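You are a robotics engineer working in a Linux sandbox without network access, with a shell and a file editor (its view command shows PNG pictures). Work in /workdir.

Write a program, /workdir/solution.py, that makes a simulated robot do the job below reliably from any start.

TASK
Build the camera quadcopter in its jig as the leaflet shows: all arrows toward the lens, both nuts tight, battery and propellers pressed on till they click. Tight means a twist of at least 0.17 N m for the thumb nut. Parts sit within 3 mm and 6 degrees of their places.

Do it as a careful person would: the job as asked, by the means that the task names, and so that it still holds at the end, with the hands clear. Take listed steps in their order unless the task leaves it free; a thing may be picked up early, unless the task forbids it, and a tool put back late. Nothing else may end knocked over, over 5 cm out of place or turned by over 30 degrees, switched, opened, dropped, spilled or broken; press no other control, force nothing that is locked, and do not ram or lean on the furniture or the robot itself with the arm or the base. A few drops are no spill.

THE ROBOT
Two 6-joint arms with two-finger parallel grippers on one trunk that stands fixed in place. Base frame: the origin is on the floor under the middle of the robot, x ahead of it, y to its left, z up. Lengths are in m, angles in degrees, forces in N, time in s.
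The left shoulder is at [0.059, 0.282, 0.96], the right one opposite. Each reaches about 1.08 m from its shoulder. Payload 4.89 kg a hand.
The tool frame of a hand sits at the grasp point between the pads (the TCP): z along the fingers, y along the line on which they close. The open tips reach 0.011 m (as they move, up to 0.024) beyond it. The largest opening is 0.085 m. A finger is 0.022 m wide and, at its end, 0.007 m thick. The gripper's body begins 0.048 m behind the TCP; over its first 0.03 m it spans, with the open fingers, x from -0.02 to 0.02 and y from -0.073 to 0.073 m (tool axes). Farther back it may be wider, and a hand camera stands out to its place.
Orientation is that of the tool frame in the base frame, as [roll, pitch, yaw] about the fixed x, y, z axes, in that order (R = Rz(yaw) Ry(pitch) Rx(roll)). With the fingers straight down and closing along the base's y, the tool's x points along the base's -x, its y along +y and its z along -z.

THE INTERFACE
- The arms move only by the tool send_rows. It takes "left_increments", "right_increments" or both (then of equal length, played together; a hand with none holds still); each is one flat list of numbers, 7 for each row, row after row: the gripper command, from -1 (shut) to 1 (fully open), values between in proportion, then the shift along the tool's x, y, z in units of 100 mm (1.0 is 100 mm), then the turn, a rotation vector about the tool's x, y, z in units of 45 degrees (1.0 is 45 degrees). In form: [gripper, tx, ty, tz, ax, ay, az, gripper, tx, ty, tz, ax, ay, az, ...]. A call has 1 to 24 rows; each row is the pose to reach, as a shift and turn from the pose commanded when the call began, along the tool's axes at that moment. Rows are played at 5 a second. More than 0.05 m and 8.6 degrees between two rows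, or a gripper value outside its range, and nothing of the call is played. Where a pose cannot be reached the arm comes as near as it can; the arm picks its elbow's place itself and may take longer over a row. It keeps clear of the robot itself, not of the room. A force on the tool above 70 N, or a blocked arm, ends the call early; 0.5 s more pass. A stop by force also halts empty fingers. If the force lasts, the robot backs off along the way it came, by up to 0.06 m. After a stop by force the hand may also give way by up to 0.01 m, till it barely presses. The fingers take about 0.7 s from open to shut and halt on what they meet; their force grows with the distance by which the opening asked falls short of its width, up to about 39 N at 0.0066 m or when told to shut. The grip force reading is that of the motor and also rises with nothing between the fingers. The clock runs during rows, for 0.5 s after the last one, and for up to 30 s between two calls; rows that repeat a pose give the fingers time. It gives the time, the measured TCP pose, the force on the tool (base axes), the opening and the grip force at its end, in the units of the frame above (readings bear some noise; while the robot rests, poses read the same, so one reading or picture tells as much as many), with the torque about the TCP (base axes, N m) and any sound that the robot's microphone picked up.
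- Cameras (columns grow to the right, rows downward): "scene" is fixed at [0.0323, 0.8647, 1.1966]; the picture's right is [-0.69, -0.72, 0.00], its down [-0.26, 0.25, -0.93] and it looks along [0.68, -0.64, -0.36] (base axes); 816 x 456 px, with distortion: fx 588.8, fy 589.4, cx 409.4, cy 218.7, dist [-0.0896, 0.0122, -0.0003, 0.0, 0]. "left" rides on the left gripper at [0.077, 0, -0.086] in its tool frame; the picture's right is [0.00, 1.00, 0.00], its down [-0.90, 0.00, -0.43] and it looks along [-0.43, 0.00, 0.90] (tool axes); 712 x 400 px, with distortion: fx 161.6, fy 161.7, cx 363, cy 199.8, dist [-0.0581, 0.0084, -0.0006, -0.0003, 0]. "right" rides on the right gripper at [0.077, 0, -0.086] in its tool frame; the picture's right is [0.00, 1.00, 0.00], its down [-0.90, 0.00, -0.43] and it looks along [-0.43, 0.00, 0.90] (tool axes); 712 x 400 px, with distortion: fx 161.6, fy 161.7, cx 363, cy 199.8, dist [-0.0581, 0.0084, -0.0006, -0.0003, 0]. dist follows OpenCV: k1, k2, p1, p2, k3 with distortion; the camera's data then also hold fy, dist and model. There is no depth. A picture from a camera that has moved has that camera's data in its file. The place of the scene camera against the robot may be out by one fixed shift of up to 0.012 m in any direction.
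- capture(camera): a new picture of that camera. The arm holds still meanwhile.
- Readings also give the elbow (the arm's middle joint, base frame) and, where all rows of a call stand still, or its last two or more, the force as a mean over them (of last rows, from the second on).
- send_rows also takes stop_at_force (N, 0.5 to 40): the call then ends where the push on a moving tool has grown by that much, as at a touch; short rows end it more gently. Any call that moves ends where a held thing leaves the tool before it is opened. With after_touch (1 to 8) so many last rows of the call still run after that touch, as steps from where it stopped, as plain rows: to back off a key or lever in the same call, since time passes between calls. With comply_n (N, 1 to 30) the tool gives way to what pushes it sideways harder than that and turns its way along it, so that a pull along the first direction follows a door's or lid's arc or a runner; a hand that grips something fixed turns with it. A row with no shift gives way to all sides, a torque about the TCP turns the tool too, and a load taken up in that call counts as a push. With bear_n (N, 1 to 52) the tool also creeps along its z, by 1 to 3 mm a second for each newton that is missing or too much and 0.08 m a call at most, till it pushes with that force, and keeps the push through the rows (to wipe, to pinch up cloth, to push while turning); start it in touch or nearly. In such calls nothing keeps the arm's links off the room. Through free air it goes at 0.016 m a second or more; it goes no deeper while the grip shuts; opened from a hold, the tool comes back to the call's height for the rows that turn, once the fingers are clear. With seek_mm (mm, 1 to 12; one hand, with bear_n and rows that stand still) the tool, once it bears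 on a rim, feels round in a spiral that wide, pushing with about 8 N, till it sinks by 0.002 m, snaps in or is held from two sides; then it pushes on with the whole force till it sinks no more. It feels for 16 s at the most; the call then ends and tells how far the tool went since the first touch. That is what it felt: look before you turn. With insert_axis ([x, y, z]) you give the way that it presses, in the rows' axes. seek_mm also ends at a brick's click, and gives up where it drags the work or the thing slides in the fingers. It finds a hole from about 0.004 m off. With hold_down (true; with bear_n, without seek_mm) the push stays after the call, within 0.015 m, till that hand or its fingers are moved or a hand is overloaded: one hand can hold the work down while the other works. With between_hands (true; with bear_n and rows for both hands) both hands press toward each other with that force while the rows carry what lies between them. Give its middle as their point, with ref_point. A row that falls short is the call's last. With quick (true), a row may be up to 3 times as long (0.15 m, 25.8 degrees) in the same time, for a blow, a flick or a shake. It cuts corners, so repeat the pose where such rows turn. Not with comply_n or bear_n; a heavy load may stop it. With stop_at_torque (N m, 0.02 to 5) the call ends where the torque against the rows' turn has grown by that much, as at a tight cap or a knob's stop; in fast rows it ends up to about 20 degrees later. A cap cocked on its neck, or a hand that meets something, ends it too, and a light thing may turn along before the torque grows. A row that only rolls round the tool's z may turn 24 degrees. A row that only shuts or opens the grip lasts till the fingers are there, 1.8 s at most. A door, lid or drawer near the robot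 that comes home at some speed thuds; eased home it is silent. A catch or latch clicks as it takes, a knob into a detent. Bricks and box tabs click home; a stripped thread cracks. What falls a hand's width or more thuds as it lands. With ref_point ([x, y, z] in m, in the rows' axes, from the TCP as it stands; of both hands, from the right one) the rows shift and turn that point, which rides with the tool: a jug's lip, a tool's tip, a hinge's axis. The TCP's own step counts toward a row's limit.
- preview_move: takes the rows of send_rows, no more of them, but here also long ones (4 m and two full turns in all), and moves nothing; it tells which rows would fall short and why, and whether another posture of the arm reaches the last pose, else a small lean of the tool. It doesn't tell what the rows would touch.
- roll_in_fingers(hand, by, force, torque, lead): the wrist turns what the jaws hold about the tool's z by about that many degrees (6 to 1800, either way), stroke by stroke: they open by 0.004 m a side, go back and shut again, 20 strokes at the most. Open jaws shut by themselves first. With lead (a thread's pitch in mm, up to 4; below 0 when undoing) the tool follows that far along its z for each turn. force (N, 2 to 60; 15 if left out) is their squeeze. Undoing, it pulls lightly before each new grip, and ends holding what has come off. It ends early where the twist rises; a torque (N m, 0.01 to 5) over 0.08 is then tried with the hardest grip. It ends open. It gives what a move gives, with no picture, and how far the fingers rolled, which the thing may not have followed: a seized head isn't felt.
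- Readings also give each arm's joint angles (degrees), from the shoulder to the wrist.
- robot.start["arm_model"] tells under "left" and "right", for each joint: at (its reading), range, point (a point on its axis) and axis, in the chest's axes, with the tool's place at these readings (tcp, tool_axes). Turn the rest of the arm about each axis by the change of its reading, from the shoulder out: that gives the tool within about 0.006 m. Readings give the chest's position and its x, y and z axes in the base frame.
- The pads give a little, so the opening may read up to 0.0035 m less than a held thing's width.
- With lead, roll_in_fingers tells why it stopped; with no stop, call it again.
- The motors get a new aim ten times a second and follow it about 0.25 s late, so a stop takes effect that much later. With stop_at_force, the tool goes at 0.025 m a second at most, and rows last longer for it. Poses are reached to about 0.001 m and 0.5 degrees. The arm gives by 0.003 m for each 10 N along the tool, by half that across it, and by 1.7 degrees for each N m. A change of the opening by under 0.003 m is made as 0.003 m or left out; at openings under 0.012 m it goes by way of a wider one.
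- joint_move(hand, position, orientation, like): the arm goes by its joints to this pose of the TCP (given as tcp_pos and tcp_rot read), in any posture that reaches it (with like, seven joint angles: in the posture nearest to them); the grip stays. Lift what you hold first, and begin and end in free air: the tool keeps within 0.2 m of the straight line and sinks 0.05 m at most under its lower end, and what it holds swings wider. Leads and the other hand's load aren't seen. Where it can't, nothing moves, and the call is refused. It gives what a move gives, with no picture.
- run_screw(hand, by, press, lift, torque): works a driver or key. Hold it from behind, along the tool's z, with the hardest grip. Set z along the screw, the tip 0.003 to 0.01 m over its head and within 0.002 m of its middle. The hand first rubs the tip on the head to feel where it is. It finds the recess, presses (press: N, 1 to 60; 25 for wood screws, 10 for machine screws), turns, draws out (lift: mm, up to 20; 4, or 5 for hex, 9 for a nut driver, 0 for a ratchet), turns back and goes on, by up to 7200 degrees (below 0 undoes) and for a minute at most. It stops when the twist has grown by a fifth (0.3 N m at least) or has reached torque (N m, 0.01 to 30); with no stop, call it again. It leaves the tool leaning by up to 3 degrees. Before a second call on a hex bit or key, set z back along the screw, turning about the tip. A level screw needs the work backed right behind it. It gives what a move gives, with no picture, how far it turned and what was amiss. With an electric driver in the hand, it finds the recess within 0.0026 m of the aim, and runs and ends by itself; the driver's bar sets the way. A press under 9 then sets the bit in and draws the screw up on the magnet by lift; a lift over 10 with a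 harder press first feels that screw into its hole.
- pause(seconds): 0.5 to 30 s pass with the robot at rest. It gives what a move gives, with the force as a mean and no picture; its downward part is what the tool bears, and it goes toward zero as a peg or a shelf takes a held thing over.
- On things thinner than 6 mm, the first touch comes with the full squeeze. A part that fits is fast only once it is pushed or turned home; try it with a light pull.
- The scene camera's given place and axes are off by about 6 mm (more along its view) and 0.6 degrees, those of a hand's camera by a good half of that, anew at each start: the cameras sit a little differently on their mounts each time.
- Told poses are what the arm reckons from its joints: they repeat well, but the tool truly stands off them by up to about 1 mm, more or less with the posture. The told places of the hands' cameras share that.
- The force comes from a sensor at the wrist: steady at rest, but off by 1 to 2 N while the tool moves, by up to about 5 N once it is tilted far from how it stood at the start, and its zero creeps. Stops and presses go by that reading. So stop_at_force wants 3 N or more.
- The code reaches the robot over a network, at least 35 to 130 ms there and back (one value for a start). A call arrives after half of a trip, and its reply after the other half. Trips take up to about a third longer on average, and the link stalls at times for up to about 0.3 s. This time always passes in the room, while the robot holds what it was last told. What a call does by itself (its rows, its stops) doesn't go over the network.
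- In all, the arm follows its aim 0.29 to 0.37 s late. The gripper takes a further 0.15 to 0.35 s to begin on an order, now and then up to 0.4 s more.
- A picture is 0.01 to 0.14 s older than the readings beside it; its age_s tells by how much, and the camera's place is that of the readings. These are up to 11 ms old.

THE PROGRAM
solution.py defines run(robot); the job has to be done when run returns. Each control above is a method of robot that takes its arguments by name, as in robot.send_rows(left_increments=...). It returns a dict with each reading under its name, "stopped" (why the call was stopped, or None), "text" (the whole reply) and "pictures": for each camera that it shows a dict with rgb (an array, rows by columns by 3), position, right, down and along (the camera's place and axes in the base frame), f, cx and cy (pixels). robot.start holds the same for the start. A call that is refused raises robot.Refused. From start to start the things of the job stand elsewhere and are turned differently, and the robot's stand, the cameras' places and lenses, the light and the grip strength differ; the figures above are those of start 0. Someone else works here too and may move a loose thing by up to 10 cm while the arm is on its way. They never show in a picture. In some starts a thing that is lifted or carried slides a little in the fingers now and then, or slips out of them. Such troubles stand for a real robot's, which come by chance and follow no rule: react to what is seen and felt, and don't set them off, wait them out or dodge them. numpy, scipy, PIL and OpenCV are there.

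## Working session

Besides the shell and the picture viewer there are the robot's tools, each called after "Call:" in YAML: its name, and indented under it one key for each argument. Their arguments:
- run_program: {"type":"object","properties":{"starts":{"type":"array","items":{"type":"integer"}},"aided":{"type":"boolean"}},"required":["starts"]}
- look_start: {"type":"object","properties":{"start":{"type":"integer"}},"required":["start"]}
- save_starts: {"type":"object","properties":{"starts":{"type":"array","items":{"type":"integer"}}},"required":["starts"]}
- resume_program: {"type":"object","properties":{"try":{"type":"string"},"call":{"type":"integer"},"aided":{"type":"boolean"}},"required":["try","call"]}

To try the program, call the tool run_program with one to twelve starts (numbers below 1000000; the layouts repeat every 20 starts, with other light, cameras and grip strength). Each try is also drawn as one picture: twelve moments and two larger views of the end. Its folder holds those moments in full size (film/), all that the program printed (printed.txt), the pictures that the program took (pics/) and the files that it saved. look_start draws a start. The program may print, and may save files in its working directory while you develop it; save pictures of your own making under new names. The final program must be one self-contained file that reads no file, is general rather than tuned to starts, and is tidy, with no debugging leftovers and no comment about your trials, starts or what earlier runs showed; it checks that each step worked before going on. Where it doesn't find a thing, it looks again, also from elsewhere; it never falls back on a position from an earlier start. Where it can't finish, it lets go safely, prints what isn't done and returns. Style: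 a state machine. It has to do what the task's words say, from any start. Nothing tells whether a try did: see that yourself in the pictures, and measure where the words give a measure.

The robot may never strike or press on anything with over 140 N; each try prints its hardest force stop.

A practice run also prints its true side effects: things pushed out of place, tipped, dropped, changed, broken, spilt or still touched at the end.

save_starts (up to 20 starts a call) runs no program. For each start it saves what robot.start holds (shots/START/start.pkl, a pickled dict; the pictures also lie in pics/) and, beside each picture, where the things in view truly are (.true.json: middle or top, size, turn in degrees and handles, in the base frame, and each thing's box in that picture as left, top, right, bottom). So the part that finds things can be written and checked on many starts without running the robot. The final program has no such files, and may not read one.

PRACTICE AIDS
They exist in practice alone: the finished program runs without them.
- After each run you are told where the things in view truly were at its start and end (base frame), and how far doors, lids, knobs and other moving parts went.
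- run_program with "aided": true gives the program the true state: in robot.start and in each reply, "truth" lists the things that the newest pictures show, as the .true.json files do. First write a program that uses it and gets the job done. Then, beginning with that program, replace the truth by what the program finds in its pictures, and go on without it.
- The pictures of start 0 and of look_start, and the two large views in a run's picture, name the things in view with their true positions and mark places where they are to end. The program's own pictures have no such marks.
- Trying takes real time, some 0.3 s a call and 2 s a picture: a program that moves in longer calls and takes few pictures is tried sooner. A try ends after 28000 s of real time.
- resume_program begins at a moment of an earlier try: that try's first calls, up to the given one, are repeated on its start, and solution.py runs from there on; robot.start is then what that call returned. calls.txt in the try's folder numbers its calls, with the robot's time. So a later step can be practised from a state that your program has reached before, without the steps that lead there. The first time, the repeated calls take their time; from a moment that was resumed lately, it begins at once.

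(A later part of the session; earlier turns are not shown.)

```bash
cd /workdir; cat dev/src/j_look.py
```

```text
from i_plan import *  # DEV


# ---------------------------------------------------------------- looking round

SLIDING = (np.array([1, 0.3, 2]) * MM, (0.2, 3, 0.3))


def facing(direction):
    """Fingers down, with the camera looking along this direction."""
    return turn(Z, np.degrees(np.arctan2(direction[1], direction[0]))) @ DOWN


def upright(tool):
    """The nearest rotation to the tool's with the fingers no more than 20 degrees from straight down."""
    lean = 180 - tilt(tool)
    return tool[:3, :3] if lean < 20 else turn(np.cross(tool[:3, 2], -Z), lean - 20) @ tool[:3, :3]


class Lookout:
    """Takes pictures with the hands' cameras and keeps the world up to date with them."""

    def __init__(self, world):
        self.world = world

    def find_jig(self):
        for ahead, lean in ((0.65, 12), (0.75, 20), (0.55, 5)):
            views = []
            for hand in sorted(self.world.hands, key=lambda hand: hand.pose[1, 3] * hand.outward):
                hand.move(frame(turn(Y, -lean) @ DOWN, (ahead, 0.19 * hand.outward, 1.02)), pace=2)
                views.append(hand.look())
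            pose, match = find_jig(views)
            if match > 0.45:
                self.world.jig, self.world.fixtures = Thing(JIG, pose), [Thing(UNSEEN, pose)]
                return True
        return False

    def circle_jig(self, hand):
        """Views of the jig from several sides."""
        centre, views = self.world.jig.pose[:3, 3], []
        radial = unit((centre - hand.base) * [1, 1, 0])
        for yaw, short, height, lean in ((-80, 0.05, 0.17, 0), (0, 0.15, 0.15, 25), (0, 0.04, 0.19, 0),
                                         (70, 0.1, 0.17, 15), (140, 0.03, 0.16, 0)):
            ahead = turn(Z, yaw * hand.outward) @ radial
            views += self.world.observe(hand, centre, centre - short * ahead + height * Z,
                                        turn(np.cross(ahead, Z), lean) @ facing(ahead), 0.07)
        return views

    def sweep(self, hand, shift=0.0):
        """Views of the hand's half of the table."""
        views = []
        for row, aside in enumerate((0.44, 0.27, 0.09)):
            for ahead in (-0.17, -0.01, 0.15)[::-1 if row % 2 else 1]:
                spot = self.world.jig.pose[:3, 3] + (ahead + shift / 2, (aside + shift) * hand.outward, 0)
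                views += self.world.observe(hand, spot, spot + 0.2 * Z, facing(X), 0.06)
        return views

    def touch_table(self, hand, views):
        """The table's height, felt at a bare spot near the jig."""
        world = self.world
        plan = Plan(views, world.jig.pose[:3, 3], (0.22, 0.4), 5 * MM)
        spots = plan.grid[ndimage.distance_transform_edt(np.pad(plan.layer("table", 0) > 0.6, 1))[1:-1, 1:-1] * plan.step > 0.034]
        spots = spots[np.argsort(np.linalg.norm(spots - world.jig.pose[:3, 3] + 0.1 * X, axis=1))]
        for spot in spots[::10][:4]:
            hand.opening = 22 * MM
            tool = frame(facing(spot - hand.base), spot + tip_reach(hand.opening) * Z)
            if hand.reaches(shifted(tool, 0.07 * Z)):
                world.travel(hand, shifted(tool, 0.05 * Z))
                touched = (hand.feel(shifted(tool, 4 * MM * Z), -Z, 5 * MM, 4)
                           or hand.feel(shifted(tool, -5 * MM * Z), -Z, 0.5 * MM, 3))
                note("touch", hand.side, (hand.pose[:3, 3] - tool[:3, 3]) / MM, hand.force, hand.width / MM)  # DEV
                height = hand.pose[2, 3] - tip_reach(hand.width)
                hand.move(shifted(tool, 0.05 * Z))
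                if touched and abs(height - world.table) < 3 * MM:
                    return height
        return world.table

    def calibrate(self, hand, first):
        """Learn how the hand's camera sits. Gives the views taken, which cover the hand's half of the table."""
        world, agreed = self.world, self.world.jig.pose
        close = self.circle_jig(hand)
        world.jig.pose, hand.mount, match = calibrate(close, agreed, hand.mount, 10 * MM)
        note("calibrated", hand.side, world.jig.pose[:3, 3] / MM, mmdeg(difference(hand.mount, np.eye(4))), match)  # DEV
        if match < 0.35:
            world.jig.pose, hand.mount = agreed, np.eye(4)
            raise Setback(f"the {hand.side} camera does not show the jig as it should")
        views = close + self.sweep(hand)
        felt = shifted(world.jig.pose, (self.touch_table(hand, views) - world.table) * Z)
        felt, hand.mount, match = calibrate(close, felt, hand.mount, 0.003 * MM)
        note("felt", hand.side, felt[:3, 3] / MM, mmdeg(difference(hand.mount, np.eye(4))), match)  # DEV
        world.jig.pose = frame(turn(Z, heading(felt)), felt[:3, 3]) if first else agreed
        hand.bias = world.jig.pose[:3, 3] - felt[:3, 3]
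        hand.pose = shifted(hand.pose, hand.bias)
        for view in views:
            view.tool, view.screens = shifted(view.tool, hand.bias), [(model, shifted(pose, hand.bias)) for model, pose in view.screens]
            view.remount(hand.mount)
        return views

    def map_table(self, views):
        """Find the table's rim, the leaflet and the trays."""
        world = self.world
        plan = Plan(views, apply(world.jig.pose, (-0.03, 0, 0)), (0.29, 0.63), 5 * MM)
        world.rim = plan.tabletop()
        pose, match = find_leaflet(views, world.jig.pose)
        world.fixtures = [Thing(LEAFLET, pose)] if match > 0.35 else world.fixtures
        for kind in TRAYS:
            world.fixtures += search(kind, 1, plan, world.things(), world.rim)

    def missing(self, kind):
        return kind.count - sum(thing.kind is kind for thing in self.world.things())

    def find_parts(self, views, centre, half):
        """Add to the world those missing parts that the views show round a point."""
        world = self.world
        plan = Plan(views, np.r_[centre[:2], world.table], half)
        for kind in PARTS:
            if self.missing(kind):
                world.loose += search(kind, self.missing(kind), plan, world.things(), world.rim)

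    def close_views(self, hand, centre, like, size, count):
        views = []
        for ahead, aside in ((0.015, 0.03), (0.04, -0.03), (-0.005, -0.01))[:count]:
            views += self.world.observe(hand, centre, centre + like @ (ahead, aside, 0) + 0.125 * Z, like, size, 0.14)
        return views

    def remeasure(self, part, views):
        """Bring a loose part's pose up to date. False if the views don't show it there."""
        world = self.world
        others = world.things(part)
        tried = [refine(Thing(part.model, part.pose @ lookalike, part.kind), views, others, world.table, (7, 5, 3, 2, 1.5), 1)
                 for lookalike in part.kind.lookalikes]
        best = max(tried, key=lambda thing: thing.quality)
        note("remeasure", part.kind.name, len(views), [round(t.quality, 2) for t in tried], mmdeg(difference(best.pose, part.pose)), tilt(best.pose))  # DEV
        if best.quality > PLAUSIBLE:
            part.pose, part.quality = best.pose, best.quality
        return best.quality > PLAUSIBLE

    def inspect(self, hand, part, like):
        """Measure a loose part and its neighbours from near by. False, and the part forgotten, if it is not there."""
        world = self.world
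        views = self.close_views(hand, part.centre, like, min(part.model.radius, 0.04), 2 if tilt(part.pose) < 1 else 3)
        if not views:
            raise Setback(f"the {hand.side} camera can't get near the {part.kind.name}")
        if not self.remeasure(part, views):
            world.loose.remove(part)
            self.look_round(hand, part.centre)
            return False
        show(views, part.model, part.pose, screens_near(part, world.things()))  # DEV
        for other in world.loose:
            near = other is not part and other.gap(part.centre[None])[0] < 0.045
            if near and len(best_views(views, other.centre, 2)) == 2:
                self.remeasure(other, views)
        return True

    def look_round(self, hand, centre):
        """Look for missing parts in the surroundings of a point."""
        views, centre = [], np.r_[centre[:2], self.world.table]
        like = facing(centre - hand.base)
        for i, j in CORNERS:
            spot = centre + like @ (0.06 * i, 0.06 * j, 0)
            views += self.world.observe(hand, spot, spot + 0.2 * Z, like, 0.06)
        self.find_parts(views, centre, 0.17)

    def look_everywhere(self, shift):
        """Forget where the loose parts lie, and search the whole table for them."""
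        world, views = self.world, []
        for hand in world.hands:
            views += self.sweep(hand, shift)
        world.loose = []
        self.find_parts(views, apply(world.jig.pose, (-0.03, 0, 0)), (0.27, 0.6))

    def learn_hold(self, hand, level):
        """See how the part just gripped sits in the fingers, and how it looks there."""
        model, view = hand.load.model, hand.look().balance(self.world.jig.pose)
        spread = (np.array([0.15, 0.3, 0.1]) * MM, (0.1, 0.1, 0.5)) if level else (np.array([0.5, 0.3, 0.5]) * MM, (1, 1.5, 1.5))
        nominal = hand.hold  # DEV
        hand.hold = fit(model, hand.hold, [view.aboard()], (4, 3, 2, 1.5), spread)[0]
        hand.sight, outlines = fit(model, hand.hold, [view.aboard()], (3, 2, 1.5), SLIDING)
        note("hold", mmdeg(difference(hand.hold @ (m := frame(origin=model.centre)), nominal @ m)), "sight", mmdeg(difference(hand.sight @ m, nominal @ m)), quality(outlines))  # DEV
        show([view], model, view.tool @ hand.hold)  # DEV
        return quality(outlines)

    def watch_hold(self, hand, views):
        """Follow a slide of the held part in the fingers. Gives how far its farthest point has moved."""
        model, aboard = hand.load.model, [view.aboard() for view in views]
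        tip = frame(origin=(tip_reach(hand.width) - 4 * MM) * Z)
        slides = [tip @ frame(turn(Y, pitch), drop * MM * Z) @ inverse(tip) for pitch in (0, -12, 12) for drop in (0, 4, 8)]
        fits = [fit(model, slide @ hand.sight, aboard, (4, 3, 2, 1.5), SLIDING) for slide in slides]
        merits = [quality(outlines) * (1 if rank else 1.2) for rank, (_, outlines) in enumerate(fits)]
        sight = fits[np.argmax(merits)][0]
        before, after = (apply(pose, model.vertices) for pose in (hand.sight, sight))
        pixels = np.linalg.norm(aboard[0].project(after) - aboard[0].project(before), axis=1).mean()
        note("slide", mmdeg(difference(sight @ (m := frame(origin=model.centre)), hand.sight @ m)), "px", pixels, np.array(merits))  # DEV
        show(views[-1:], model, views[-1].tool @ sight)  # DEV
        if pixels < 1:
            return 0.0
        hand.hold, hand.sight = sight @ inverse(hand.sight) @ hand.hold, sight
        return np.linalg.norm(after - before, axis=1).max()

    def views_beside(self, hand, hover):
        """Views of a seat from both sides of a hover over it, past the held part."""
        world, views = self.world, []
        cloud = world.cloud(world.things(hand.load), hover[:3, 3], 0.35)
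        for side in sorted((1, -1), key=lambda side: side * hover[:3, 1] @ (hover[:3, 3] - hand.pose[:3, 3])):
            poses = [shifted(hover, unit(hover[:3, 0] * [1, 1, 0]) * -back + hover[:3, 1] * side * aside + rise * Z)
                     for aside, back, rise in itertools.product((0.028, 0.012, 0), (0.035, 0), (0, 0.015, 0.03))]
            pose = next((pose for pose in poses if hand.reaches(pose) and world.clearance(hand, pose, cloud, 6 * MM) > 4 * MM), hover)
            world.travel(hand, pose, settle=2)
            views.append(hand.look().balance(world.jig.pose))
        return views

    def measure_seat(self, step, views, part, pose):
        """How a step's seat has to be moved to agree with views that also show a part, at a pose for each view."""
        world = self.world
        if step.carrier:
            anchors, model, place = [step.carrier.part], ARM.model, step.carrier.part.pose
        else:
            anchors, place = [world.jig] + [thing for thing in world.seated if thing.kind is not ARM], world.jig.pose
            model = Model([solid.moved(inverse(place) @ thing.pose) for thing in anchors for solid in thing.model.solids])
        screens = screens_near(Thing(model, place), world.things(part, *anchors))
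        views = [copy.copy(view) for view in views]
        for view in views:
            view.screens = view.screens + [(part.model, pose(view))]
        seen, outlines = fit(model, place, views, (4, 3, 2, 1.5), (np.array([2, 2, 0.3]) * MM, (0.03, 0.03, 1.5)), screens)
        note("seat", mmdeg(difference(seen @ step.seat, place @ step.seat)), support(outlines))  # DEV
        show(views, model, seen, screens)  # DEV
        return seen @ inverse(place)
```

```bash
cd /workdir; cat dev/src/k_job.py; cat dev/exp/harness.py; cat dev/build.py
```

```text
from j_look import *  # DEV


# ---------------------------------------------------------------- the job

class Job:
    """The state machine: each state does one thing, checks it, and returns the next state."""

    TWIST = 0.26     # N m on the nuts
    PATIENCE = 10    # setbacks borne without a part being fitted
    EFFORT = 24      # moves planned without a part being fitted

    def __init__(self, robot):
        self.robot = robot
        self.world = World([Hand(robot, side) for side in ("left", "right")])
        self.planner, self.lookout = Planner(self.world), Lookout(self.world)
        self.steps = leaflet_steps()
        self.move = self.seat = None
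        self.surveyed = self.mounted = self.fast = False
        self.setbacks = self.efforts = self.searches = self.aims = self.fastenings = self.put_downs = 0

    def run(self, state):
        while state:
            TAG[:] = [state.__name__, self.move and self.move.part.kind.name]  # DEV
            note(f"== {state.__name__} t={max(h.reply['time'] for h in self.world.hands):.0f} call={CALLS[0]} cpu={time.process_time():.0f}")  # DEV
            try:
                state = state()
            except (Setback, self.robot.Refused) as trouble:
                print(f"Setback in {state.__name__}: {trouble}")
                note(f"SETBACK {trouble}")  # DEV
                self.setbacks += 1
                state = self.recover if self.setbacks < self.PATIENCE else self.finish

    def survey(self):
        """Find the jig, learn the cameras' mounts, and find all that lies on the table."""
        world, views = self.world, []
        if not self.lookout.find_jig():
            raise Setback("the jig is not in sight")
        for hand in sorted(world.hands, key=lambda hand: np.linalg.norm(hand.base - world.jig.pose[:3, 3])):
            views += self.lookout.calibrate(hand, not views)
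        self.lookout.map_table(views)
        self.lookout.find_parts(views, apply(world.jig.pose, (-0.03, 0, 0)), (0.27, 0.6))
        note("found", [(t.kind.name[:3], round(t.quality, 2)) for t in world.loose])  # DEV
        self.surveyed = True
        return self.choose

    def choose(self):
        """Plan the next move for the earliest stage of the leaflet that is still open."""
        checkpoint(self)  # DEV
        todo = [step for step in self.steps if not step.part]
        self.efforts += 1
        if not todo or self.efforts > self.EFFORT:
            return self.finish
        moves = (self.planner.next_move(step) for step in todo if step.stage == todo[0].stage)
        self.move = move = next(filter(None, moves), None)
        if not move:
            return self.search
        note("choose", move.part.kind.name, "fit" if move.step else "relay", move.hand.side, move.cost, move.taking.grip.pitch, move.part.centre, move.leaving.tool[:3, 3])  # DEV
        return self.take if self.planner.seen == (move.part, move.hand) else self.inspect

    def search(self):
        """With no move in sight, go over the whole table again, from other places than before."""
        self.searches += 1
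        if self.searches > 3:
            return self.finish
        self.lookout.look_everywhere((0.06, -0.05, 0.02)[self.searches - 1])
        note("found", [(t.kind.name[:3], round(t.quality, 2)) for t in self.world.loose])  # DEV
        return self.choose

    def inspect(self):
        """See from near by that the part is still there, and just how it lies."""
        hand, part = self.move.hand, self.move.part
        hand.opening = self.move.taking.opening
        if self.lookout.inspect(hand, part, upright(self.move.taking.tool)):
            self.planner.seen = part, hand
        return self.choose

    def take(self):
        """Grip the part and lift it clear."""
        hand, part, taking = self.move.hand, self.move.part, self.move.taking
        self.planner.seen, self.aims, self.put_downs = None, 0, 0
        hand.opening, way = taking.opening, taking.tool[:3, 2]
        self.world.travel(hand, shifted(taking.tool, -0.026 * way), settle=2)
        hand.feel(taking.tool, way, 4 * MM, 4)
        note("down", mmdeg(difference(hand.pose, taking.tool)), hand.force)  # DEV
        if hand.short_of(taking.tool, way) > 2.5 * MM:
            raise Setback(f"the fingers met something on their way to the {part.kind.name}")
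        hand.set_opening(0)
        note("shut", hand.width / MM, taking.grip.width / MM, hand.force, hand.reply[hand.side + "_gripper_force"])  # DEV
        if abs(hand.width - taking.grip.width) > 2.5 * MM:
            raise Setback(f"the fingers did not close on the {part.kind.name} as they should")
        aside = difference(inverse(hand.pose) @ taking.tool, np.eye(4)) * [1, 0, 1, 0, 1, 0]
        hand.load, hand.held_width = part, hand.width
        hand.hold, hand.clicks = nudged(np.eye(4), aside) @ inverse(taking.grip.tool), 0
        self.lookout.learn_hold(hand, tilt(part.pose) < 1)
        gripped, rise = hand.pose, max(0.022, self.world.headroom(part, part.pose) + 6 * MM)
        if hand.feel(shifted(gripped, rise * Z), Z, 5 * MM, 6):
            hand.feel(gripped, -Z, 2 * MM, 6)
            self.let_go(taking.opening)
            raise Setback(f"the {part.kind.name} did not come up freely")
        return self.aim if self.move.step else self.set_down

    def let_go(self, opening):
        hand = self.move.hand
        hand.load = None
        if hand.opening < opening:
            hand.set_opening(opening)
        hand.back_off(0.03)

    def set_down(self):
        """Stand the held part on the free place chosen for it."""
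        hand, part, leaving = self.move.hand, self.move.part, self.move.leaving
        self.world.travel(hand, shifted(leaving.pose @ inverse(hand.hold), 0.022 * Z), settle=2)
        self.lookout.watch_hold(hand, [hand.look().balance(self.world.jig.pose)])
        goal = leaving.pose @ inverse(hand.hold)
        hand.feel(shifted(goal, -4 * MM * Z), -Z, 2 * MM, 3.5)
        note("set", mmdeg(difference(hand.pose, goal)), hand.force)  # DEV
        part.pose = leaving.pose
        self.let_go(leaving.opening)
        return self.choose

    def aim(self):
        """Carry the part to its seat, and measure the two against each other."""
        hand, part, step = self.move.hand, self.move.part, self.move.step
        self.aims += 1
        views = self.lookout.views_beside(hand, shifted(self.move.leaving.pose @ inverse(hand.hold), (step.entry + 6 * MM) * Z))
        self.lookout.watch_hold(hand, views)
        self.seat = self.lookout.measure_seat(step, views, part, lambda view: view.tool @ hand.hold) @ self.move.leaving.pose
        return self.insert

    def insert(self):
        """Lower the part over its guides, feeling for them where it is stopped short."""
        hand, part, step = self.move.hand, self.move.part, self.move.step
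        goal = self.seat @ inverse(hand.hold)
        above = shifted(goal, (step.entry + 5 * MM) * Z)
        self.world.go(hand, above)
        line, sought = goal, np.inf
        while True:
            hand.feel(shifted(line, -3 * MM * Z), -Z, 1.5 * MM, step.push)
            if step.rest < hand.short_of(goal, -Z) < step.rest + 4 * MM:
                note("first", mmdeg(difference(hand.pose, goal)), hand.force)  # DEV
                hand.feel(shifted(line, -3 * MM * Z), -Z, 0.7 * MM, step.push + 3)
            short = hand.short_of(goal, -Z)
            note("felt", mmdeg(difference(hand.pose, goal)), hand.force)  # DEV
            if short < step.rest:
                part.pose, hand.load, self.mounted = self.seat, None, True
                self.fast, self.fastenings = part.kind is not NUT and part.kind not in PRESSES, 0
                return self.release if self.fast else self.screw if part.kind is NUT else self.push
            if short > min(sought - 2 * MM, step.entry + 2.5 * MM):
                break
            hand.seek(3)
            note("sought", mmdeg(difference(hand.pose, goal)), hand.force)  # DEV
            line, sought = shifted(hand.pose, -hand.short_of(goal, -Z) * Z), short
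        hand.feel(shifted(hand.pose, hand.short_of(above, Z) * Z), Z, 5 * MM, 15)
        if self.aims > 1:
            raise Setback(f"the {part.kind.name} does not go onto its seat")
        return self.aim

    def push(self):
        """Push the part down its seat while it is still in the fingers, for it to click home."""
        hand = self.move.hand
        if not hand.clicks:
            hand.feel(shifted(hand.pose, -0.016 * Z), -Z, 1.5 * MM, 26)
            note("pushed", mmdeg(difference(hand.pose, self.seat @ inverse(hand.hold))), hand.clicks)  # DEV
        return self.release

    def screw(self):
        """Run the nut down its stud till it bears the twist, and try that once more."""
        hand = self.move.hand
        spot = np.r_[hand.pose[:2, 3], self.seat[2, 3] + 8.3 * MM + tip_reach(24 * MM)]
        for _ in range(10):
            reply = hand.read(self.robot.roll_in_fingers(hand=hand.side, by=420, lead=1, torque=self.TWIST))
            note("rolled", (hand.pose[:3, 3] - spot) / MM, hand.width / MM, hand.force, tilt(hand.pose))  # DEV
            hand.opening, why = max(hand.width, 30 * MM), str(reply["stopped"])
            self.fast = "torque" in why and reply.get("fingers rolled", 0) < 45
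            if self.fast or "nothing" in why:
                break
            if np.linalg.norm(hand.pose[:3, 3] - spot) > 0.8 * MM:
                hand.move(frame(hand.pose[:3, :3], spot))
        return self.release

    def release(self):
        """Let go of the part on its seat."""
        self.let_go(max(self.move.leaving.opening, self.move.hand.width + 3 * MM * (self.move.part.kind is NUT)))
        return self.verify

    def verify(self):
        """See that the part is on its seat, and fast if it has to be. If it isn't there, it counts as loose again."""
        hand, part, step = self.move.hand, self.move.part, self.move.step
        views = self.lookout.close_views(hand, part.centre, upright(hand.pose), min(part.model.radius, 0.04), 2)
        self.seat = self.lookout.measure_seat(step, views, part, lambda view: part.pose) @ self.move.leaving.pose
        screens, middle = screens_near(part, self.world.things()), frame(origin=part.model.centre)
        pose, outlines = fit(part.model, self.seat, views, (5, 4, 3, 2, 1.5), (3 * MM, 4), screens)
        off = difference(pose @ middle, self.seat @ middle)
        note("verify", mmdeg(off), quality(outlines))  # DEV
        show(views, part.model, pose, screens)  # DEV
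        if part.kind in PRESSES and hand.clicks or part.kind is NUT and self.fast:
            return self.record
        if quality(outlines) < 0.25:
            self.mounted = False
            self.world.loose.remove(part)
            self.lookout.look_round(hand, part.centre)
            raise Setback(f"the {part.kind.name} is not to be seen on its seat")
        if np.linalg.norm(off[:2]) > 3 * MM or off[2] > step.rest + 2 * MM or tilt(pose) > 7:
            part.pose, self.mounted = pose, False
            raise Setback(f"the {part.kind.name} does not sit on its seat")
        if self.fast:
            return self.record
        self.fastenings += 1
        if self.fastenings > 3:
            print(f"The {part.kind.name} is on its seat, but gave no sign of being fast.")
            return self.record
        return self.regrip if part.kind is NUT else self.press

    def regrip(self):
        """Bring the open fingers down round the nut on its stud."""
        hand, leaving = self.move.hand, self.move.leaving
        hand.opening, goal = 32 * MM, self.seat @ leaving.grip.tool
        self.world.go(hand, shifted(goal, 0.025 * Z), settle=2)
        if hand.feel(goal, -Z, 3 * MM, 4) and hand.short_of(goal, -Z) > 3 * MM:
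            raise Setback("the fingers met something on their way to the thumb nut")
        return self.screw

    def press(self):
        """Press the part home with the fingertips, till it clicks."""
        hand, part, planner = self.move.hand, self.move.part, self.planner
        poses = [(self.seat @ frame(turn(Z, yaw)), 0) for yaw in part.kind.spins]
        accesses = planner.reachable(PRESSES[part.kind], poses, 0.02, [hand])
        for access in accesses:
            access.cost += access.grip.cost + angle_between(access.tool[:3, 0], hand.pose[:3, 0]) / 90
        pressing = min(accesses, key=lambda access: access.cost, default=None)
        if not pressing:
            raise Setback(f"the {part.kind.name} can't be pressed from here")
        hand.opening = pressing.grip.width
        self.world.go(hand, shifted(pressing.tool, 0.016 * Z), settle=2)
        for force in (26, 38):
            if not hand.clicks:
                hand.feel(shifted(pressing.tool, -0.017 * Z), -Z, 1.5 * MM, force)
                note("pressed", force, mmdeg(difference(hand.pose, pressing.tool)), hand.force, hand.clicks, hand.width / MM)  # DEV
        proud = hand.short_of(pressing.tool, -Z)
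        hand.move(shifted(pressing.tool, 0.02 * Z))
        if not hand.clicks and part.kind is BATTERY and proud > 2.5 * MM:
            part.pose, self.mounted = shifted(self.seat, proud * Z), False
            raise Setback("the battery does not go down between its clips")
        return self.record if hand.clicks else self.verify

    def record(self):
        """Count the step as done."""
        part, step = self.move.part, self.move.step
        part.pose, step.part, self.mounted = self.move.leaving.pose, part, False
        self.world.loose.remove(part)
        self.world.seated.append(part)
        self.setbacks = self.efforts = self.searches = 0
        return self.choose

    def recover(self):
        """After a setback: put down what is held, or get the fingers clear and see what has become of the part."""
        self.planner.seen = None
        if not self.surveyed:
            return self.survey
        if not self.move:
            return self.choose
        hand, part, world = self.move.hand, self.move.part, self.world
        hand.read(self.robot.pause(seconds=1))
        if hand.load and hand.gripping() and self.put_downs < 2:
            self.put_downs += 1
            self.move = self.planner.putting_down(self.move) or self.move
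            if not self.move.step:
                return self.set_down
        lost, hand.load = hand.load, None
        if hand.opening == 0:
            hand.set_opening(max(hand.width + 5 * MM, self.move.taking.opening))
        if hand.pose[2, 3] < world.table + 0.12:
            hand.back_off(0.03)
        if lost:
            world.loose.remove(part)
            self.lookout.look_round(hand, hand.pose[:3, 3])
        return self.verify if self.mounted else self.choose

    def finish(self):
        """Put down what is still held, take the hands away, and say what is left undone."""
        world = self.world
        for hand in world.hands if world.jig else ():
            try:
                if hand.load and self.recover() == self.set_down:
                    self.set_down()
                world.park(hand)
            except (Setback, self.robot.Refused) as trouble:
                print(f"The {hand.side} hand stays where it is: {trouble}")
        undone = [step.kind.name for step in self.steps if not step.part]
        print("Not fitted: " + ", ".join(undone) if undone else "The quadcopter is built.")
import pickle, time, os, json, traceback, re
CONF = json.load(open('/workdir/dev/conf.json'))
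KINDS = {k.name: k for k in TRAYS + PARTS}
class Done(BaseException): pass
class Counting:
    def __init__(s, robot): s.r = robot; s.start = robot.start; s.Refused = robot.Refused
    def __getattr__(s, name):
        def call(**kw):
            CALLS[0] += 1
            out = getattr(s.r, name)(**kw)
            if name != 'capture' and (out.get('stopped') or name != 'send_rows' or 'bear_n' in kw or re.search('sound|heard', out['text'], re.I)):
                note('   >', CALLS[0], name, {k: v for k, v in kw.items() if 'incr' not in k and 'axis' not in k}, brief(out))
            return out
        return call
def brief(out):
    return ' | '.join(l for l in out['text'].split('\n') if not re.match(r'(left|right|chest|time)[_ :]', l)).replace('the force on the tool changed by as much as was asked', 'F').replace("; the commanded pose now lies on the row's line, as far along as the tool got", '')[:420]
def sound(hand): return ''
def checkpoint(job):
    w = job.world; n = sum(bool(s.part) for s in job.steps)
    pack = lambda L: [(t.kind.name if t.kind else 'leaflet', t.pose, t.quality) for t in L]
    if job.planner.seen: return
    pickle.dump(dict(start={k: job.robot.start[k] for k in ('arm_model', 'chest position')}, call=CALLS[0], jig=w.jig.pose, rim=w.rim, fixtures=pack(w.fixtures), seated=pack(w.seated), loose=pack(w.loose),
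                     hands=[(h.mount, h.bias, h.opening) for h in w.hands], steps=[w.seated.index(s.part) if s.part else None for s in job.steps]), open(f'ck{CALLS[0]}.pkl', 'wb'))
    note('CHECKPOINT', CALLS[0], 'seated', n)
    if n >= CONF.get('stop', 99): raise Done
def restore(job, ck):
    w = job.world
    unpack = lambda L: [Thing(KINDS[n].model if n in KINDS else LEAFLET, T, KINDS.get(n)) for n, T, q in L]
    w.jig, w.rim, w.fixtures, w.seated, w.loose = Thing(JIG, ck['jig']), ck['rim'], unpack(ck['fixtures']), unpack(ck['seated']), unpack(ck['loose'])
    for h, v in zip(w.hands, ck['hands']): h.mount, h.bias, h.opening = v
    for s, i in zip(job.steps, ck['steps']): s.part = None if i is None else w.seated[i]
    for h in w.hands: h.read(job.robot.start)
    CALLS[0] = ck['call']
def run(robot):
    t0 = time.time(); robot = Counting(robot); ck = None
    if robot.start['time'] > 0:
        ck = pickle.load(open(CONF['resume'], 'rb'))
        robot.start = {**ck['start'], **robot.start}
        if 'left_tcp_pos' not in robot.start: robot.start = {**robot.start, **robot.pause(seconds=0.5)}; ck['call'] += 1
    job = Job(robot)
    try:
        if ck: restore(job, ck)
        if ck: job.surveyed = True
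        if 'pre' in globals(): pre(job)
        job.run(job.choose if ck else job.survey)
    except Done: pass
    except Exception: note(traceback.format_exc()); print(traceback.format_exc()[-500:])
    open('log.txt', 'w').write('\n'.join(LOG) + '\n')
    pickle.dump(RECORD, open('log.pkl', 'wb')); pickle.dump(SHOWN, open('shown.pkl', 'wb'))
    print('real', round(time.time() - t0), 'cpu', round(time.process_time()), 'seated', len(job.world.seated))
"""build.py [--final] [extra.py ...]: join dev/src into solution.py (DEV lines are kept unless --final, DEV imports never)"""
import sys,glob,re,os
final='--final' in sys.argv
extra=[a for a in sys.argv[1:] if not a.startswith('--')]
upto=[a[7:] for a in sys.argv if a.startswith('--upto=')]
files=sorted(glob.glob('/workdir/dev/src/*.py'))
if upto: files=[f for f in files if os.path.basename(f)[0]<=upto[0]]
out=[]
for f in files+extra:
    lines=[l for l in open(f).read().split('\n') if not (l.endswith('# DEV') and (final or re.match(r'from [a-z]_\w+ import',l)))]
    out.append('\n'.join(lines).strip('\n'))
text='\n\n\n'.join(out)+'\n'
text=re.sub(r'\n{4,}','\n\n\n',text)
compile(text,'solution.py','exec')
open('/workdir/solution.py','w').write(text)
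print(len(text.split('\n')),'lines')
```

View /tmp/a.png

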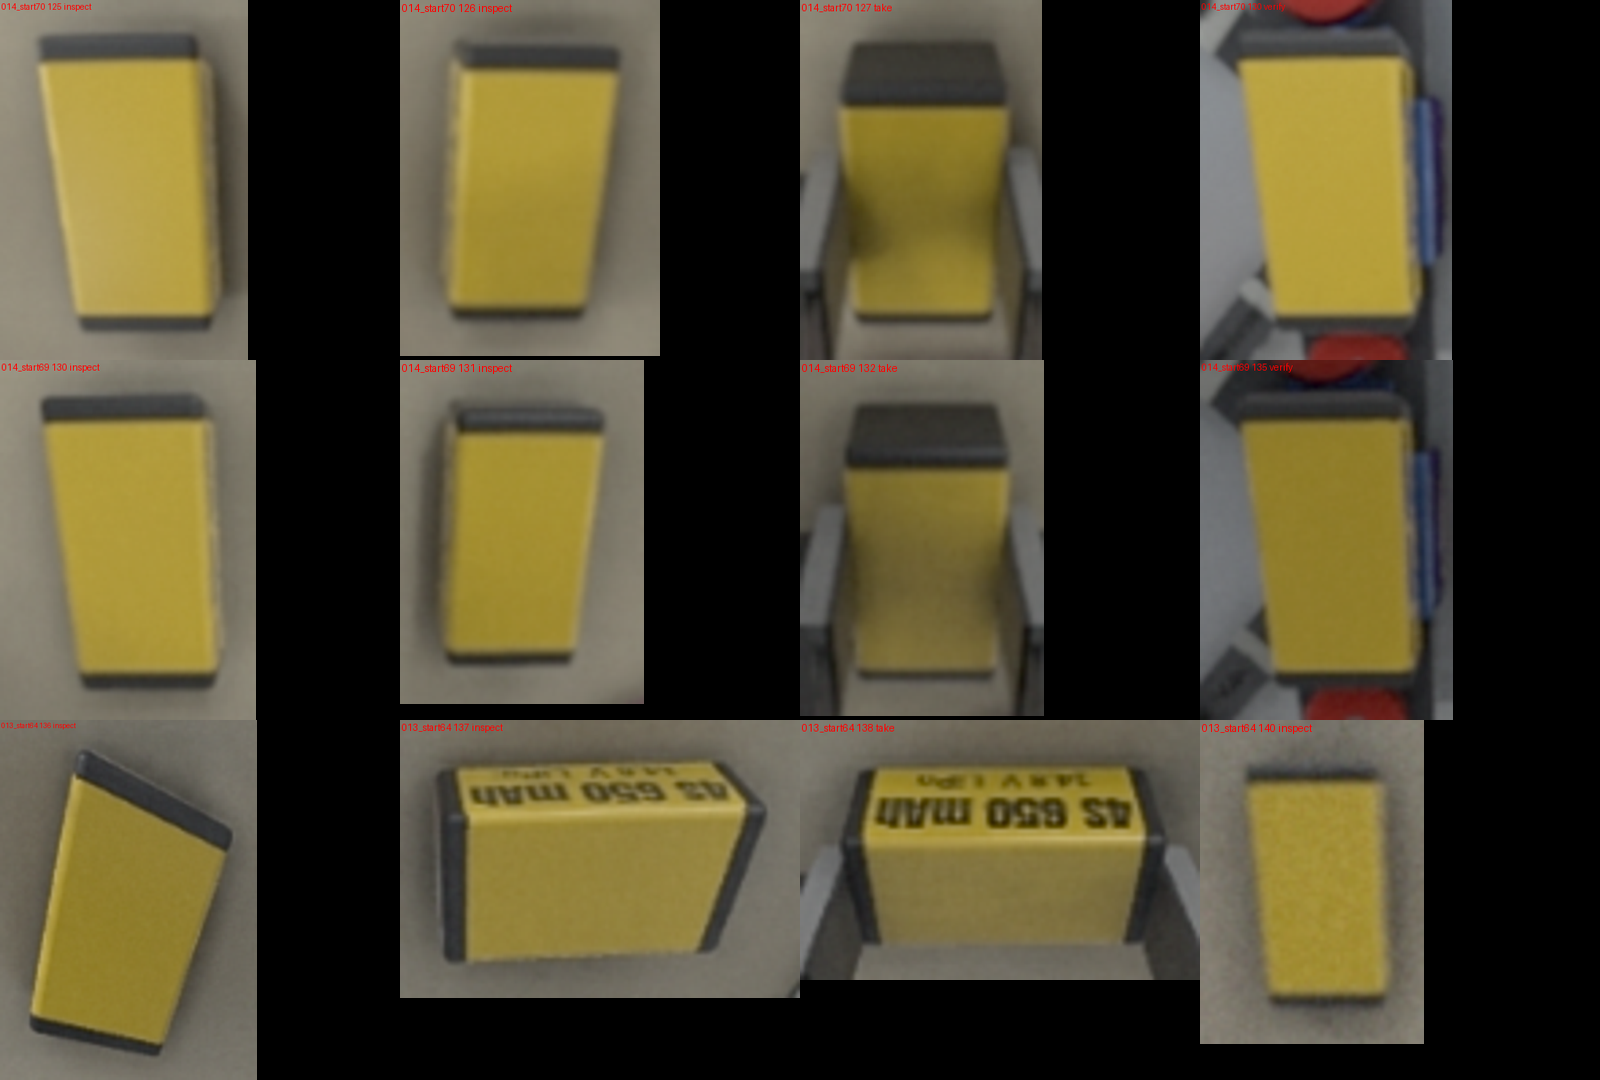

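```bash
cd /workdir; cat dev/sum.py dev/shown.py dev/detect.py dev/t_plan.py dev/fake.py dev/common.py dev/edit.py; for r in runs/014*; do echo $r; python dev/sum.py $r | cut -c1-1500; done
```

```text
"""sum.py RUN...: the unusual lines of each log"""
import sys,glob,re,numpy as np
def nums(l): return [float(x) for x in re.findall(r'-?\d+\.?\d*(?:e-?\d+)?',l)]
for pat in [a for a in sys.argv[1:] if a[0]!='-']:
  for d in sorted(glob.glob(f'/workdir/runs/{pat}*')):
    try: L=open(d+'/log.txt').read().split('\n')
    except Exception: print(d,'no log'); continue
    out=[]; part=''; call=0; t=0
    for i,l in enumerate(L):
        w=l.split(' ')[0]
        if w=='==': t,call=nums(l)[0],int(nums(l)[1]); st=l.split()[1]
        if w=='choose': part=' '.join(l.split()[1:3])[:9]
        tag=f'{call}:{part}:'
        if w=='==' and st=='take' and 'relay' in L[i-1]: out.append(tag+'relay')
        if w=='SETBACK' or 'Traceback' in l or 'Error' in l: out.append(tag+'!!'+l[8:].replace('the ','').replace('did not get where it was sent','NOTTHERE')[:70] if w=='SETBACK' else l)
        if w=='==' and st in('search','press'): out.append(tag+st.upper())
        if w=='found':
            n=len(re.findall(r'\(',l)); q=min(nums(l) or [0])
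            if n!=18 or q<.45: out.append(f'found {n} minq {q}')
        if w=='sought': out.append(tag+'seek%+.0f>%+.0f(%.1f)'%(nums([x for x in L[:i] if x.startswith('felt')][-1])[2],nums(l)[2],np.hypot(*nums(l)[:2])))
        if w=='first': out.append(tag+'first%+.1f>%+.1f'%(nums(l)[2],nums(next(x for x in L[i:] if x.startswith(('felt','SETB'))))[2]))
        if w=='==' and st=='regrip': out.append(tag+'REGRIP')
        if w=='remeasure':
            q=max(nums(l.split('[')[1])); o=nums(l.split('[')[2])
            if q<.5 or np.linalg.norm(o[:3])>5: out.append(tag+f'remeas {l.split()[1]} q{q} d{np.linalg.norm(o[:3]):.0f}')
        if w=='slide' and nums(l.split('px')[1])[0]>.7: out.append(tag+'slide'+l[5:].split('px')[0]+'px%.1f'%nums(l.split('px')[1])[0])
        if w=='verify':
            o=nums(l)
            if np.hypot(*o[:2])>1.8 or abs(o[2])>2 or np.abs(o[3:6]).max()>4 or o[6]<.33: out.append(tag+'verify'+str(np.round(o,1).tolist()))
        if w=='hold' and nums(l)[-1]<.35: out.append(tag+'holdq%.2f'%nums(l)[-1])
        if 'thud' in l or 'crack' in l: out.append(tag+'THUD')
    print(d.split('/')[-1],f't={t:.0f} calls={call}',' | '.join(out))
"""shown.py run [tag words] : overlays recorded by show()"""
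import sys; sys.path[:0]=['/workdir/dev']
from common import *
from types import SimpleNamespace as NS
d=glob.glob(f'/workdir/runs/{sys.argv[1]}*/')[0]; R=pickle.load(open(d+'log.pkl','rb')); S=pickle.load(open(d+'shown.pkl','rb'))
words=[w for w in sys.argv[2:] if not w[0].isdigit()]; rng=[w for w in sys.argv[2:] if w[0].isdigit()]
S=[s for s in S if all(any(x in str(s[1]) for x in w.split('|')) for w in words)]
if rng: a,b=map(int,rng[0].split('-')); S=[s for s in S if a<=s[0]<=b]
ims=[]
for n,tag,px,nr,off,w in S[:24]:
    if not len(px): continue
    v=NS(rgb=R[n]['rgb'],size=np.array([712,400])); k=max(1.5,min(6,450/(np.ptp(px,axis=0).max()+24)))
    im=overlay(v,[NS(pixels=px,normal=nr,offset=off,weight=w)],k); ImageDraw.Draw(im).text((2,2),f'{n} {tag}',fill='yellow'); ims.append(im)
cols=4 if len(ims)<=12 else 6
sheet(ims,cols=cols,cell=(1800//cols,1500//cols)); print(len(S))
import sys; sys.path[:0]=['/workdir/dev']
from common import *
from f_jig import *
cv2.setNumThreads(1)
OFF={ARM:0,GREEN:0,ORANGE:0}
def detect(s):
    V,J=survey(f'00{7 if s<52 else 6}_start{s}'); [v.balance(J) for v in V]
    known=[Thing(JIG,J),Thing(LEAFLET,find_leaflet(V,J)[0])]
    centre=apply(J,(-.03,0,0))
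    coarse=Plan(V,centre,(.27,.6),5*MM); plan=Plan(V,centre,(.27,.6))
    rim=coarse.tabletop()
    for k in TRAYS: known+=search(k,1,coarse,known,rim)
    for k in PARTS: known+=search(k,k.count,plan,known,rim)
    return V,known
if __name__=='__main__':
  for s in map(int,sys.argv[1:]):
    t=time.time(); V,known=detect(s); TR=truth(s); txt=f'{s} {time.time()-t:.0f}s'
    for k in TRAYS+PARTS:
        mine=[t for t in known if t.kind is k]; txt+=' '+k.name[:3]+':'+'MISSING'*(k.count-len(mine))
        for t in mine:
            tt=[u for u in TR if u['name'].endswith(k.name)]; txt+=f'{t.quality*100:.0f}'*(t.quality<.55)
            if tt:
                u=min(tt,key=lambda u:np.linalg.norm(u['centre']-t.centre)); e=np.linalg.norm(u['centre']-t.centre)*1000
                tilt=angle_between(t.pose[:3,2],Z); dy=(heading(t.pose)-u['yaw']-OFF.get(k,-90)+(k.period or 1)/2)%(k.period or 1)-(k.period or 1)/2
                if (e>2.5 or abs(tilt-u['tilt'])>4 or (abs(dy)>3 and k not in TRAYS)) and (e<30 or len(tt)==k.count): txt+=f'(e{e:.0f} y{dy:.0f} t{tilt:.0f}/{u["tilt"]})'
            txt+=','
    print(txt,flush=True)
    pickle.dump([(t.kind.name if t.kind else None,t.pose,t.quality) for t in known],open(f'/workdir/dev/found/{s%20}.pkl','wb'))
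"""offline planner test on the detected layouts"""
import sys; sys.path[:0]=['/workdir/dev']
from common import *
from i_plan import *
from fake import Fake
K={k.name:k for k in TRAYS+PARTS}
def mkworld(l):
    r=Fake(l,[]); w=World([Hand(r,s) for s in('left','right')])
    F=pickle.load(open(f'/workdir/dev/found/{l}.pkl','rb'))
    w.jig=Thing(JIG,F[0][1]); w.fixtures=[Thing(LEAFLET,F[1][1])]+[Thing(K[n].model,T,K[n]) for n,T,q in F[2:5]]
    w.loose=[Thing(K[n].model,T,K[n]) for n,T,q in F[5:]]
    w.rim=ConvexHull(np.array([apply(w.jig.pose,(x,y,0))[:2] for x in(-.3,.24) for y in(-.58,.58)])).equations
    return w
if __name__=='__main__':
  for l in map(int,sys.argv[1:]):
    w=mkworld(l); P=Planner(w); txt=''; t=time.time(); worst=0
    for st in leaflet_steps() if 0 else (S:=leaflet_steps()):
        for k in range(8):
            t1=time.time(); m=P.next_move(st); worst=max(worst,time.time()-t1)
            if not m:
                txt+=f' {st.kind.name[:3]}:NONE'; p=next((p for p in w.loose if p.kind is st.kind),None) or Thing(st.kind.model,np.eye(4),st.kind)
                if p in w.loose: w.loose.remove(p)
                p.pose=w.jig.pose@st.seat if not st.carrier else st.carrier.part.pose@st.seat; st.part=p; w.seated.append(p); break
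            pitch=f'p{m.taking.grip.pitch}' if m.taking.grip.pitch else ''
            m.part.pose=m.leaving.pose
            if m.step:
                if pitch or m.cost>6: txt+=f' {st.kind.name[:3]}:{m.cost-2:.0f}{pitch}'
                w.loose.remove(m.part); w.seated.append(m.part); st.part=m.part; break
            txt+=f' [{m.part.kind.name[:3]}{pitch}]'
    print(l,f'{time.time()-t:.0f}s/{worst:.0f}',txt,flush=True)
"""a kinematic stand-in for the robot, to catch plain errors"""
import pickle,numpy as np
from scipy.spatial.transform import Rotation as Rot
class Fake:
    class Refused(Exception): pass
    def __init__(s,layout,pics):
        s.start=pickle.load(open(f'/workdir/shots/{layout}/start.pkl','rb')); s.o=dict(s.start); s.pics=pics; s.t=0; s.n=0
    def send_rows(s,quick=False,**kw):
        s.n+=1
        for side in('left','right'):
            if side+'_increments' in kw:
                r=np.array(kw[side+'_increments']).reshape(-1,7); assert len(r)<=24
                P=np.vstack([[0,0,0],r[:,1:4]*.1]); Q=Rot.from_rotvec(np.vstack([[0,0,0],r[:,4:]*45]),degrees=True)
                k=3 if quick else 1
                assert np.linalg.norm(np.diff(P,axis=0),axis=1).max()<=.05*k and np.degrees((Q[:-1].inv()*Q[1:]).magnitude()).max()<=8.6*k
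                R=Rot.from_euler('xyz',s.o[side+'_tcp_rot'],degrees=True)
                s.o[side+'_tcp_pos']=list(s.o[side+'_tcp_pos']+R.apply(P[-1])); s.o[side+'_tcp_rot']=list((R*Q[-1]).as_euler('xyz',degrees=True)); s.t+=len(r)*.2+.5
        return dict(s.o)
    def capture(s,camera): return {'pictures':{camera:[p for p in s.pics if p['side']==camera][0]}}
import sys,pickle,glob,json,time; sys.path[:0]=['/workdir/dev','/workdir/dev/src']
from d_edges import *
from PIL import Image, ImageDraw
np.set_printoptions(precision=3,suppress=True,linewidth=200)
def load(run): return pickle.load(open(glob.glob(f'/workdir/runs/{run}*/log.pkl')[0],'rb'))
def mkview(c,mount=np.eye(4)):
    tool=c['tool'] if 'tool' in c else frame(c['tR'],c['tp'])
    v=View(c,tool,mount); v.screens=[(hand_shape(int(round(min(c['width'],.085)/MM))),tool)]; v.c=c; v.side=c['side']; return v
def gam(a,g=.7): return Image.fromarray((255*(np.clip(a,0,255)/255)**g).astype('u1'))
def sheet(ims,path='/tmp/a.png',cols=3,cell=(600,500)):
    rows=(len(ims)+cols-1)//cols
    W=Image.new('RGB',(cols*cell[0],rows*cell[1]))
    for i,im in enumerate(ims):
        k=min(cell[0]/im.width,cell[1]/im.height)
        if k<1: im=im.resize((int(im.width*k),int(im.height*k)),Image.LANCZOS)
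        W.paste(im,((i%cols)*cell[0],(i//cols)*cell[1]))
    W.save(path)
def overlay(view,outs,s=5,box=None,pad=12,gamma=0.7):
    px=np.vstack([o.pixels for o in outs])
    if box is None:
        if not len(px): return Image.new('RGB',(10,10))
        lo=np.maximum(px.min(0)-pad,0).astype(int);hi=np.minimum(px.max(0)+pad,view.size).astype(int)
    else: lo,hi=np.array(box[:2]),np.array(box[2:])
    im=gam(view.rgb[lo[1]:hi[1],lo[0]:hi[0]],gamma).resize(tuple(((hi-lo)*s).astype(int)),Image.BICUBIC)
    d=ImageDraw.Draw(im)
    for o in outs:
        for p,n,f,w in zip(o.pixels,o.normal,o.offset,o.weight):
            a=(p-lo+.5)*s;b=(p+n*f-lo+.5)*s
            if w>0.1: d.line([*a,*b],fill='red')
            d.rectangle([a[0]-.5,a[1]-.5,a[0]+.5,a[1]+.5],fill='cyan' if w>0.1 else 'magenta')
    return im
def crop(view,point,half=.05,s=4,gamma=.7):
    p=view.project(np.array(point)[None])[0]; r=max(8,int(half*161.6/np.linalg.norm(point-view.eye)))
    im=gam(view.rgb,gamma).crop((int(p[0]-r),int(p[1]-r),int(p[0]+r),int(p[1]+r)))
    return im.resize((int(2*r*s),)*2,Image.BICUBIC)
def euler(T): return np.r_[T[:3,3]*1000,Rotation.from_matrix(T[:3,:3]).as_euler('xyz',degrees=True)].round(2)
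def survey(run,tags=('calib','survey')):
    d=glob.glob(f'/workdir/runs/{run}*/')[0]; info=pickle.load(open(d+'info.pkl','rb'))
    V=[mkview(c,info[c['side']][1]) for c in load(run) if c['tag'][0] in tags]
    return V,info['left'][0]
def truth(layout):
    out=[]
    for f in glob.glob(f'/workdir/shots/{layout%20}/pics/*.true.json'):
        for t in json.load(open(f))['things']:
            if not any(t['name']==u['name'] and t['centre']==u['centre'] for u in out): out.append(t)
    return out
def orth(v,T,xr,yr,z,s):
    xs=np.arange(xr[0],xr[1],1/s); ys=np.arange(yr[1],yr[0],-1/s)
    P=apply(T,np.stack([*np.meshgrid(xs,ys),np.full((len(ys),len(xs)),z)],-1)*MM)
    return cv2.remap(v.rgb,v.project(P).astype('f4'),None,cv2.INTER_CUBIC),P
def ticks(im,xr,yr,s,step):
    d=ImageDraw.Draw(im)
    for x in range(int(np.ceil(xr[0]/step))*step,int(xr[1]),step):
        d.text(((x-xr[0])*s+2,0),str(x),fill='yellow')
        for y in range(int(np.ceil(yr[0]/step))*step,int(yr[1]),step):
            u,v=(x-xr[0])*s,(yr[1]-y)*s
            d.line([u-2,v,u+2,v],fill='cyan');d.line([u,v-2,u,v+2],fill='cyan')
    for y in range(int(np.ceil(yr[0]/step))*step,int(yr[1]),step): d.text((0,(yr[1]-y)*s-10),str(y),fill='yellow')
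    return im
def mosaic(V,T,xr,yr,z,s):
    best=None
    for v in V:
        im,P=orth(v,T,xr,yr,z,s); px=v.project(P)
        d=np.linalg.norm((P-v.eye)[...,:2],axis=-1)+10*(~v.inside(px,2)|(px[...,1]>215))
        if best is None: best,out=d,im
        else: m=d<best; best[m]=d[m]; out[m]=im[m]
    return out
def _p(p): return p if p.startswith('/') else '/workdir/dev/src/'+p
def sub(p,a,b):
    p=_p(p); s=open(p).read(); assert s.count(a)>=1,(p,a); open(p,'w').write(s.replace(a,b))
def between(p,a,b,new):
    p=_p(p); s=open(p).read(); i=s.index(a); j=s.index(b,i+1) if b else len(s); open(p,'w').write(s[:i]+new+s[j:])
runs/014_start65
runs/014_start69
runs/014_start70
runs/014_start74
```

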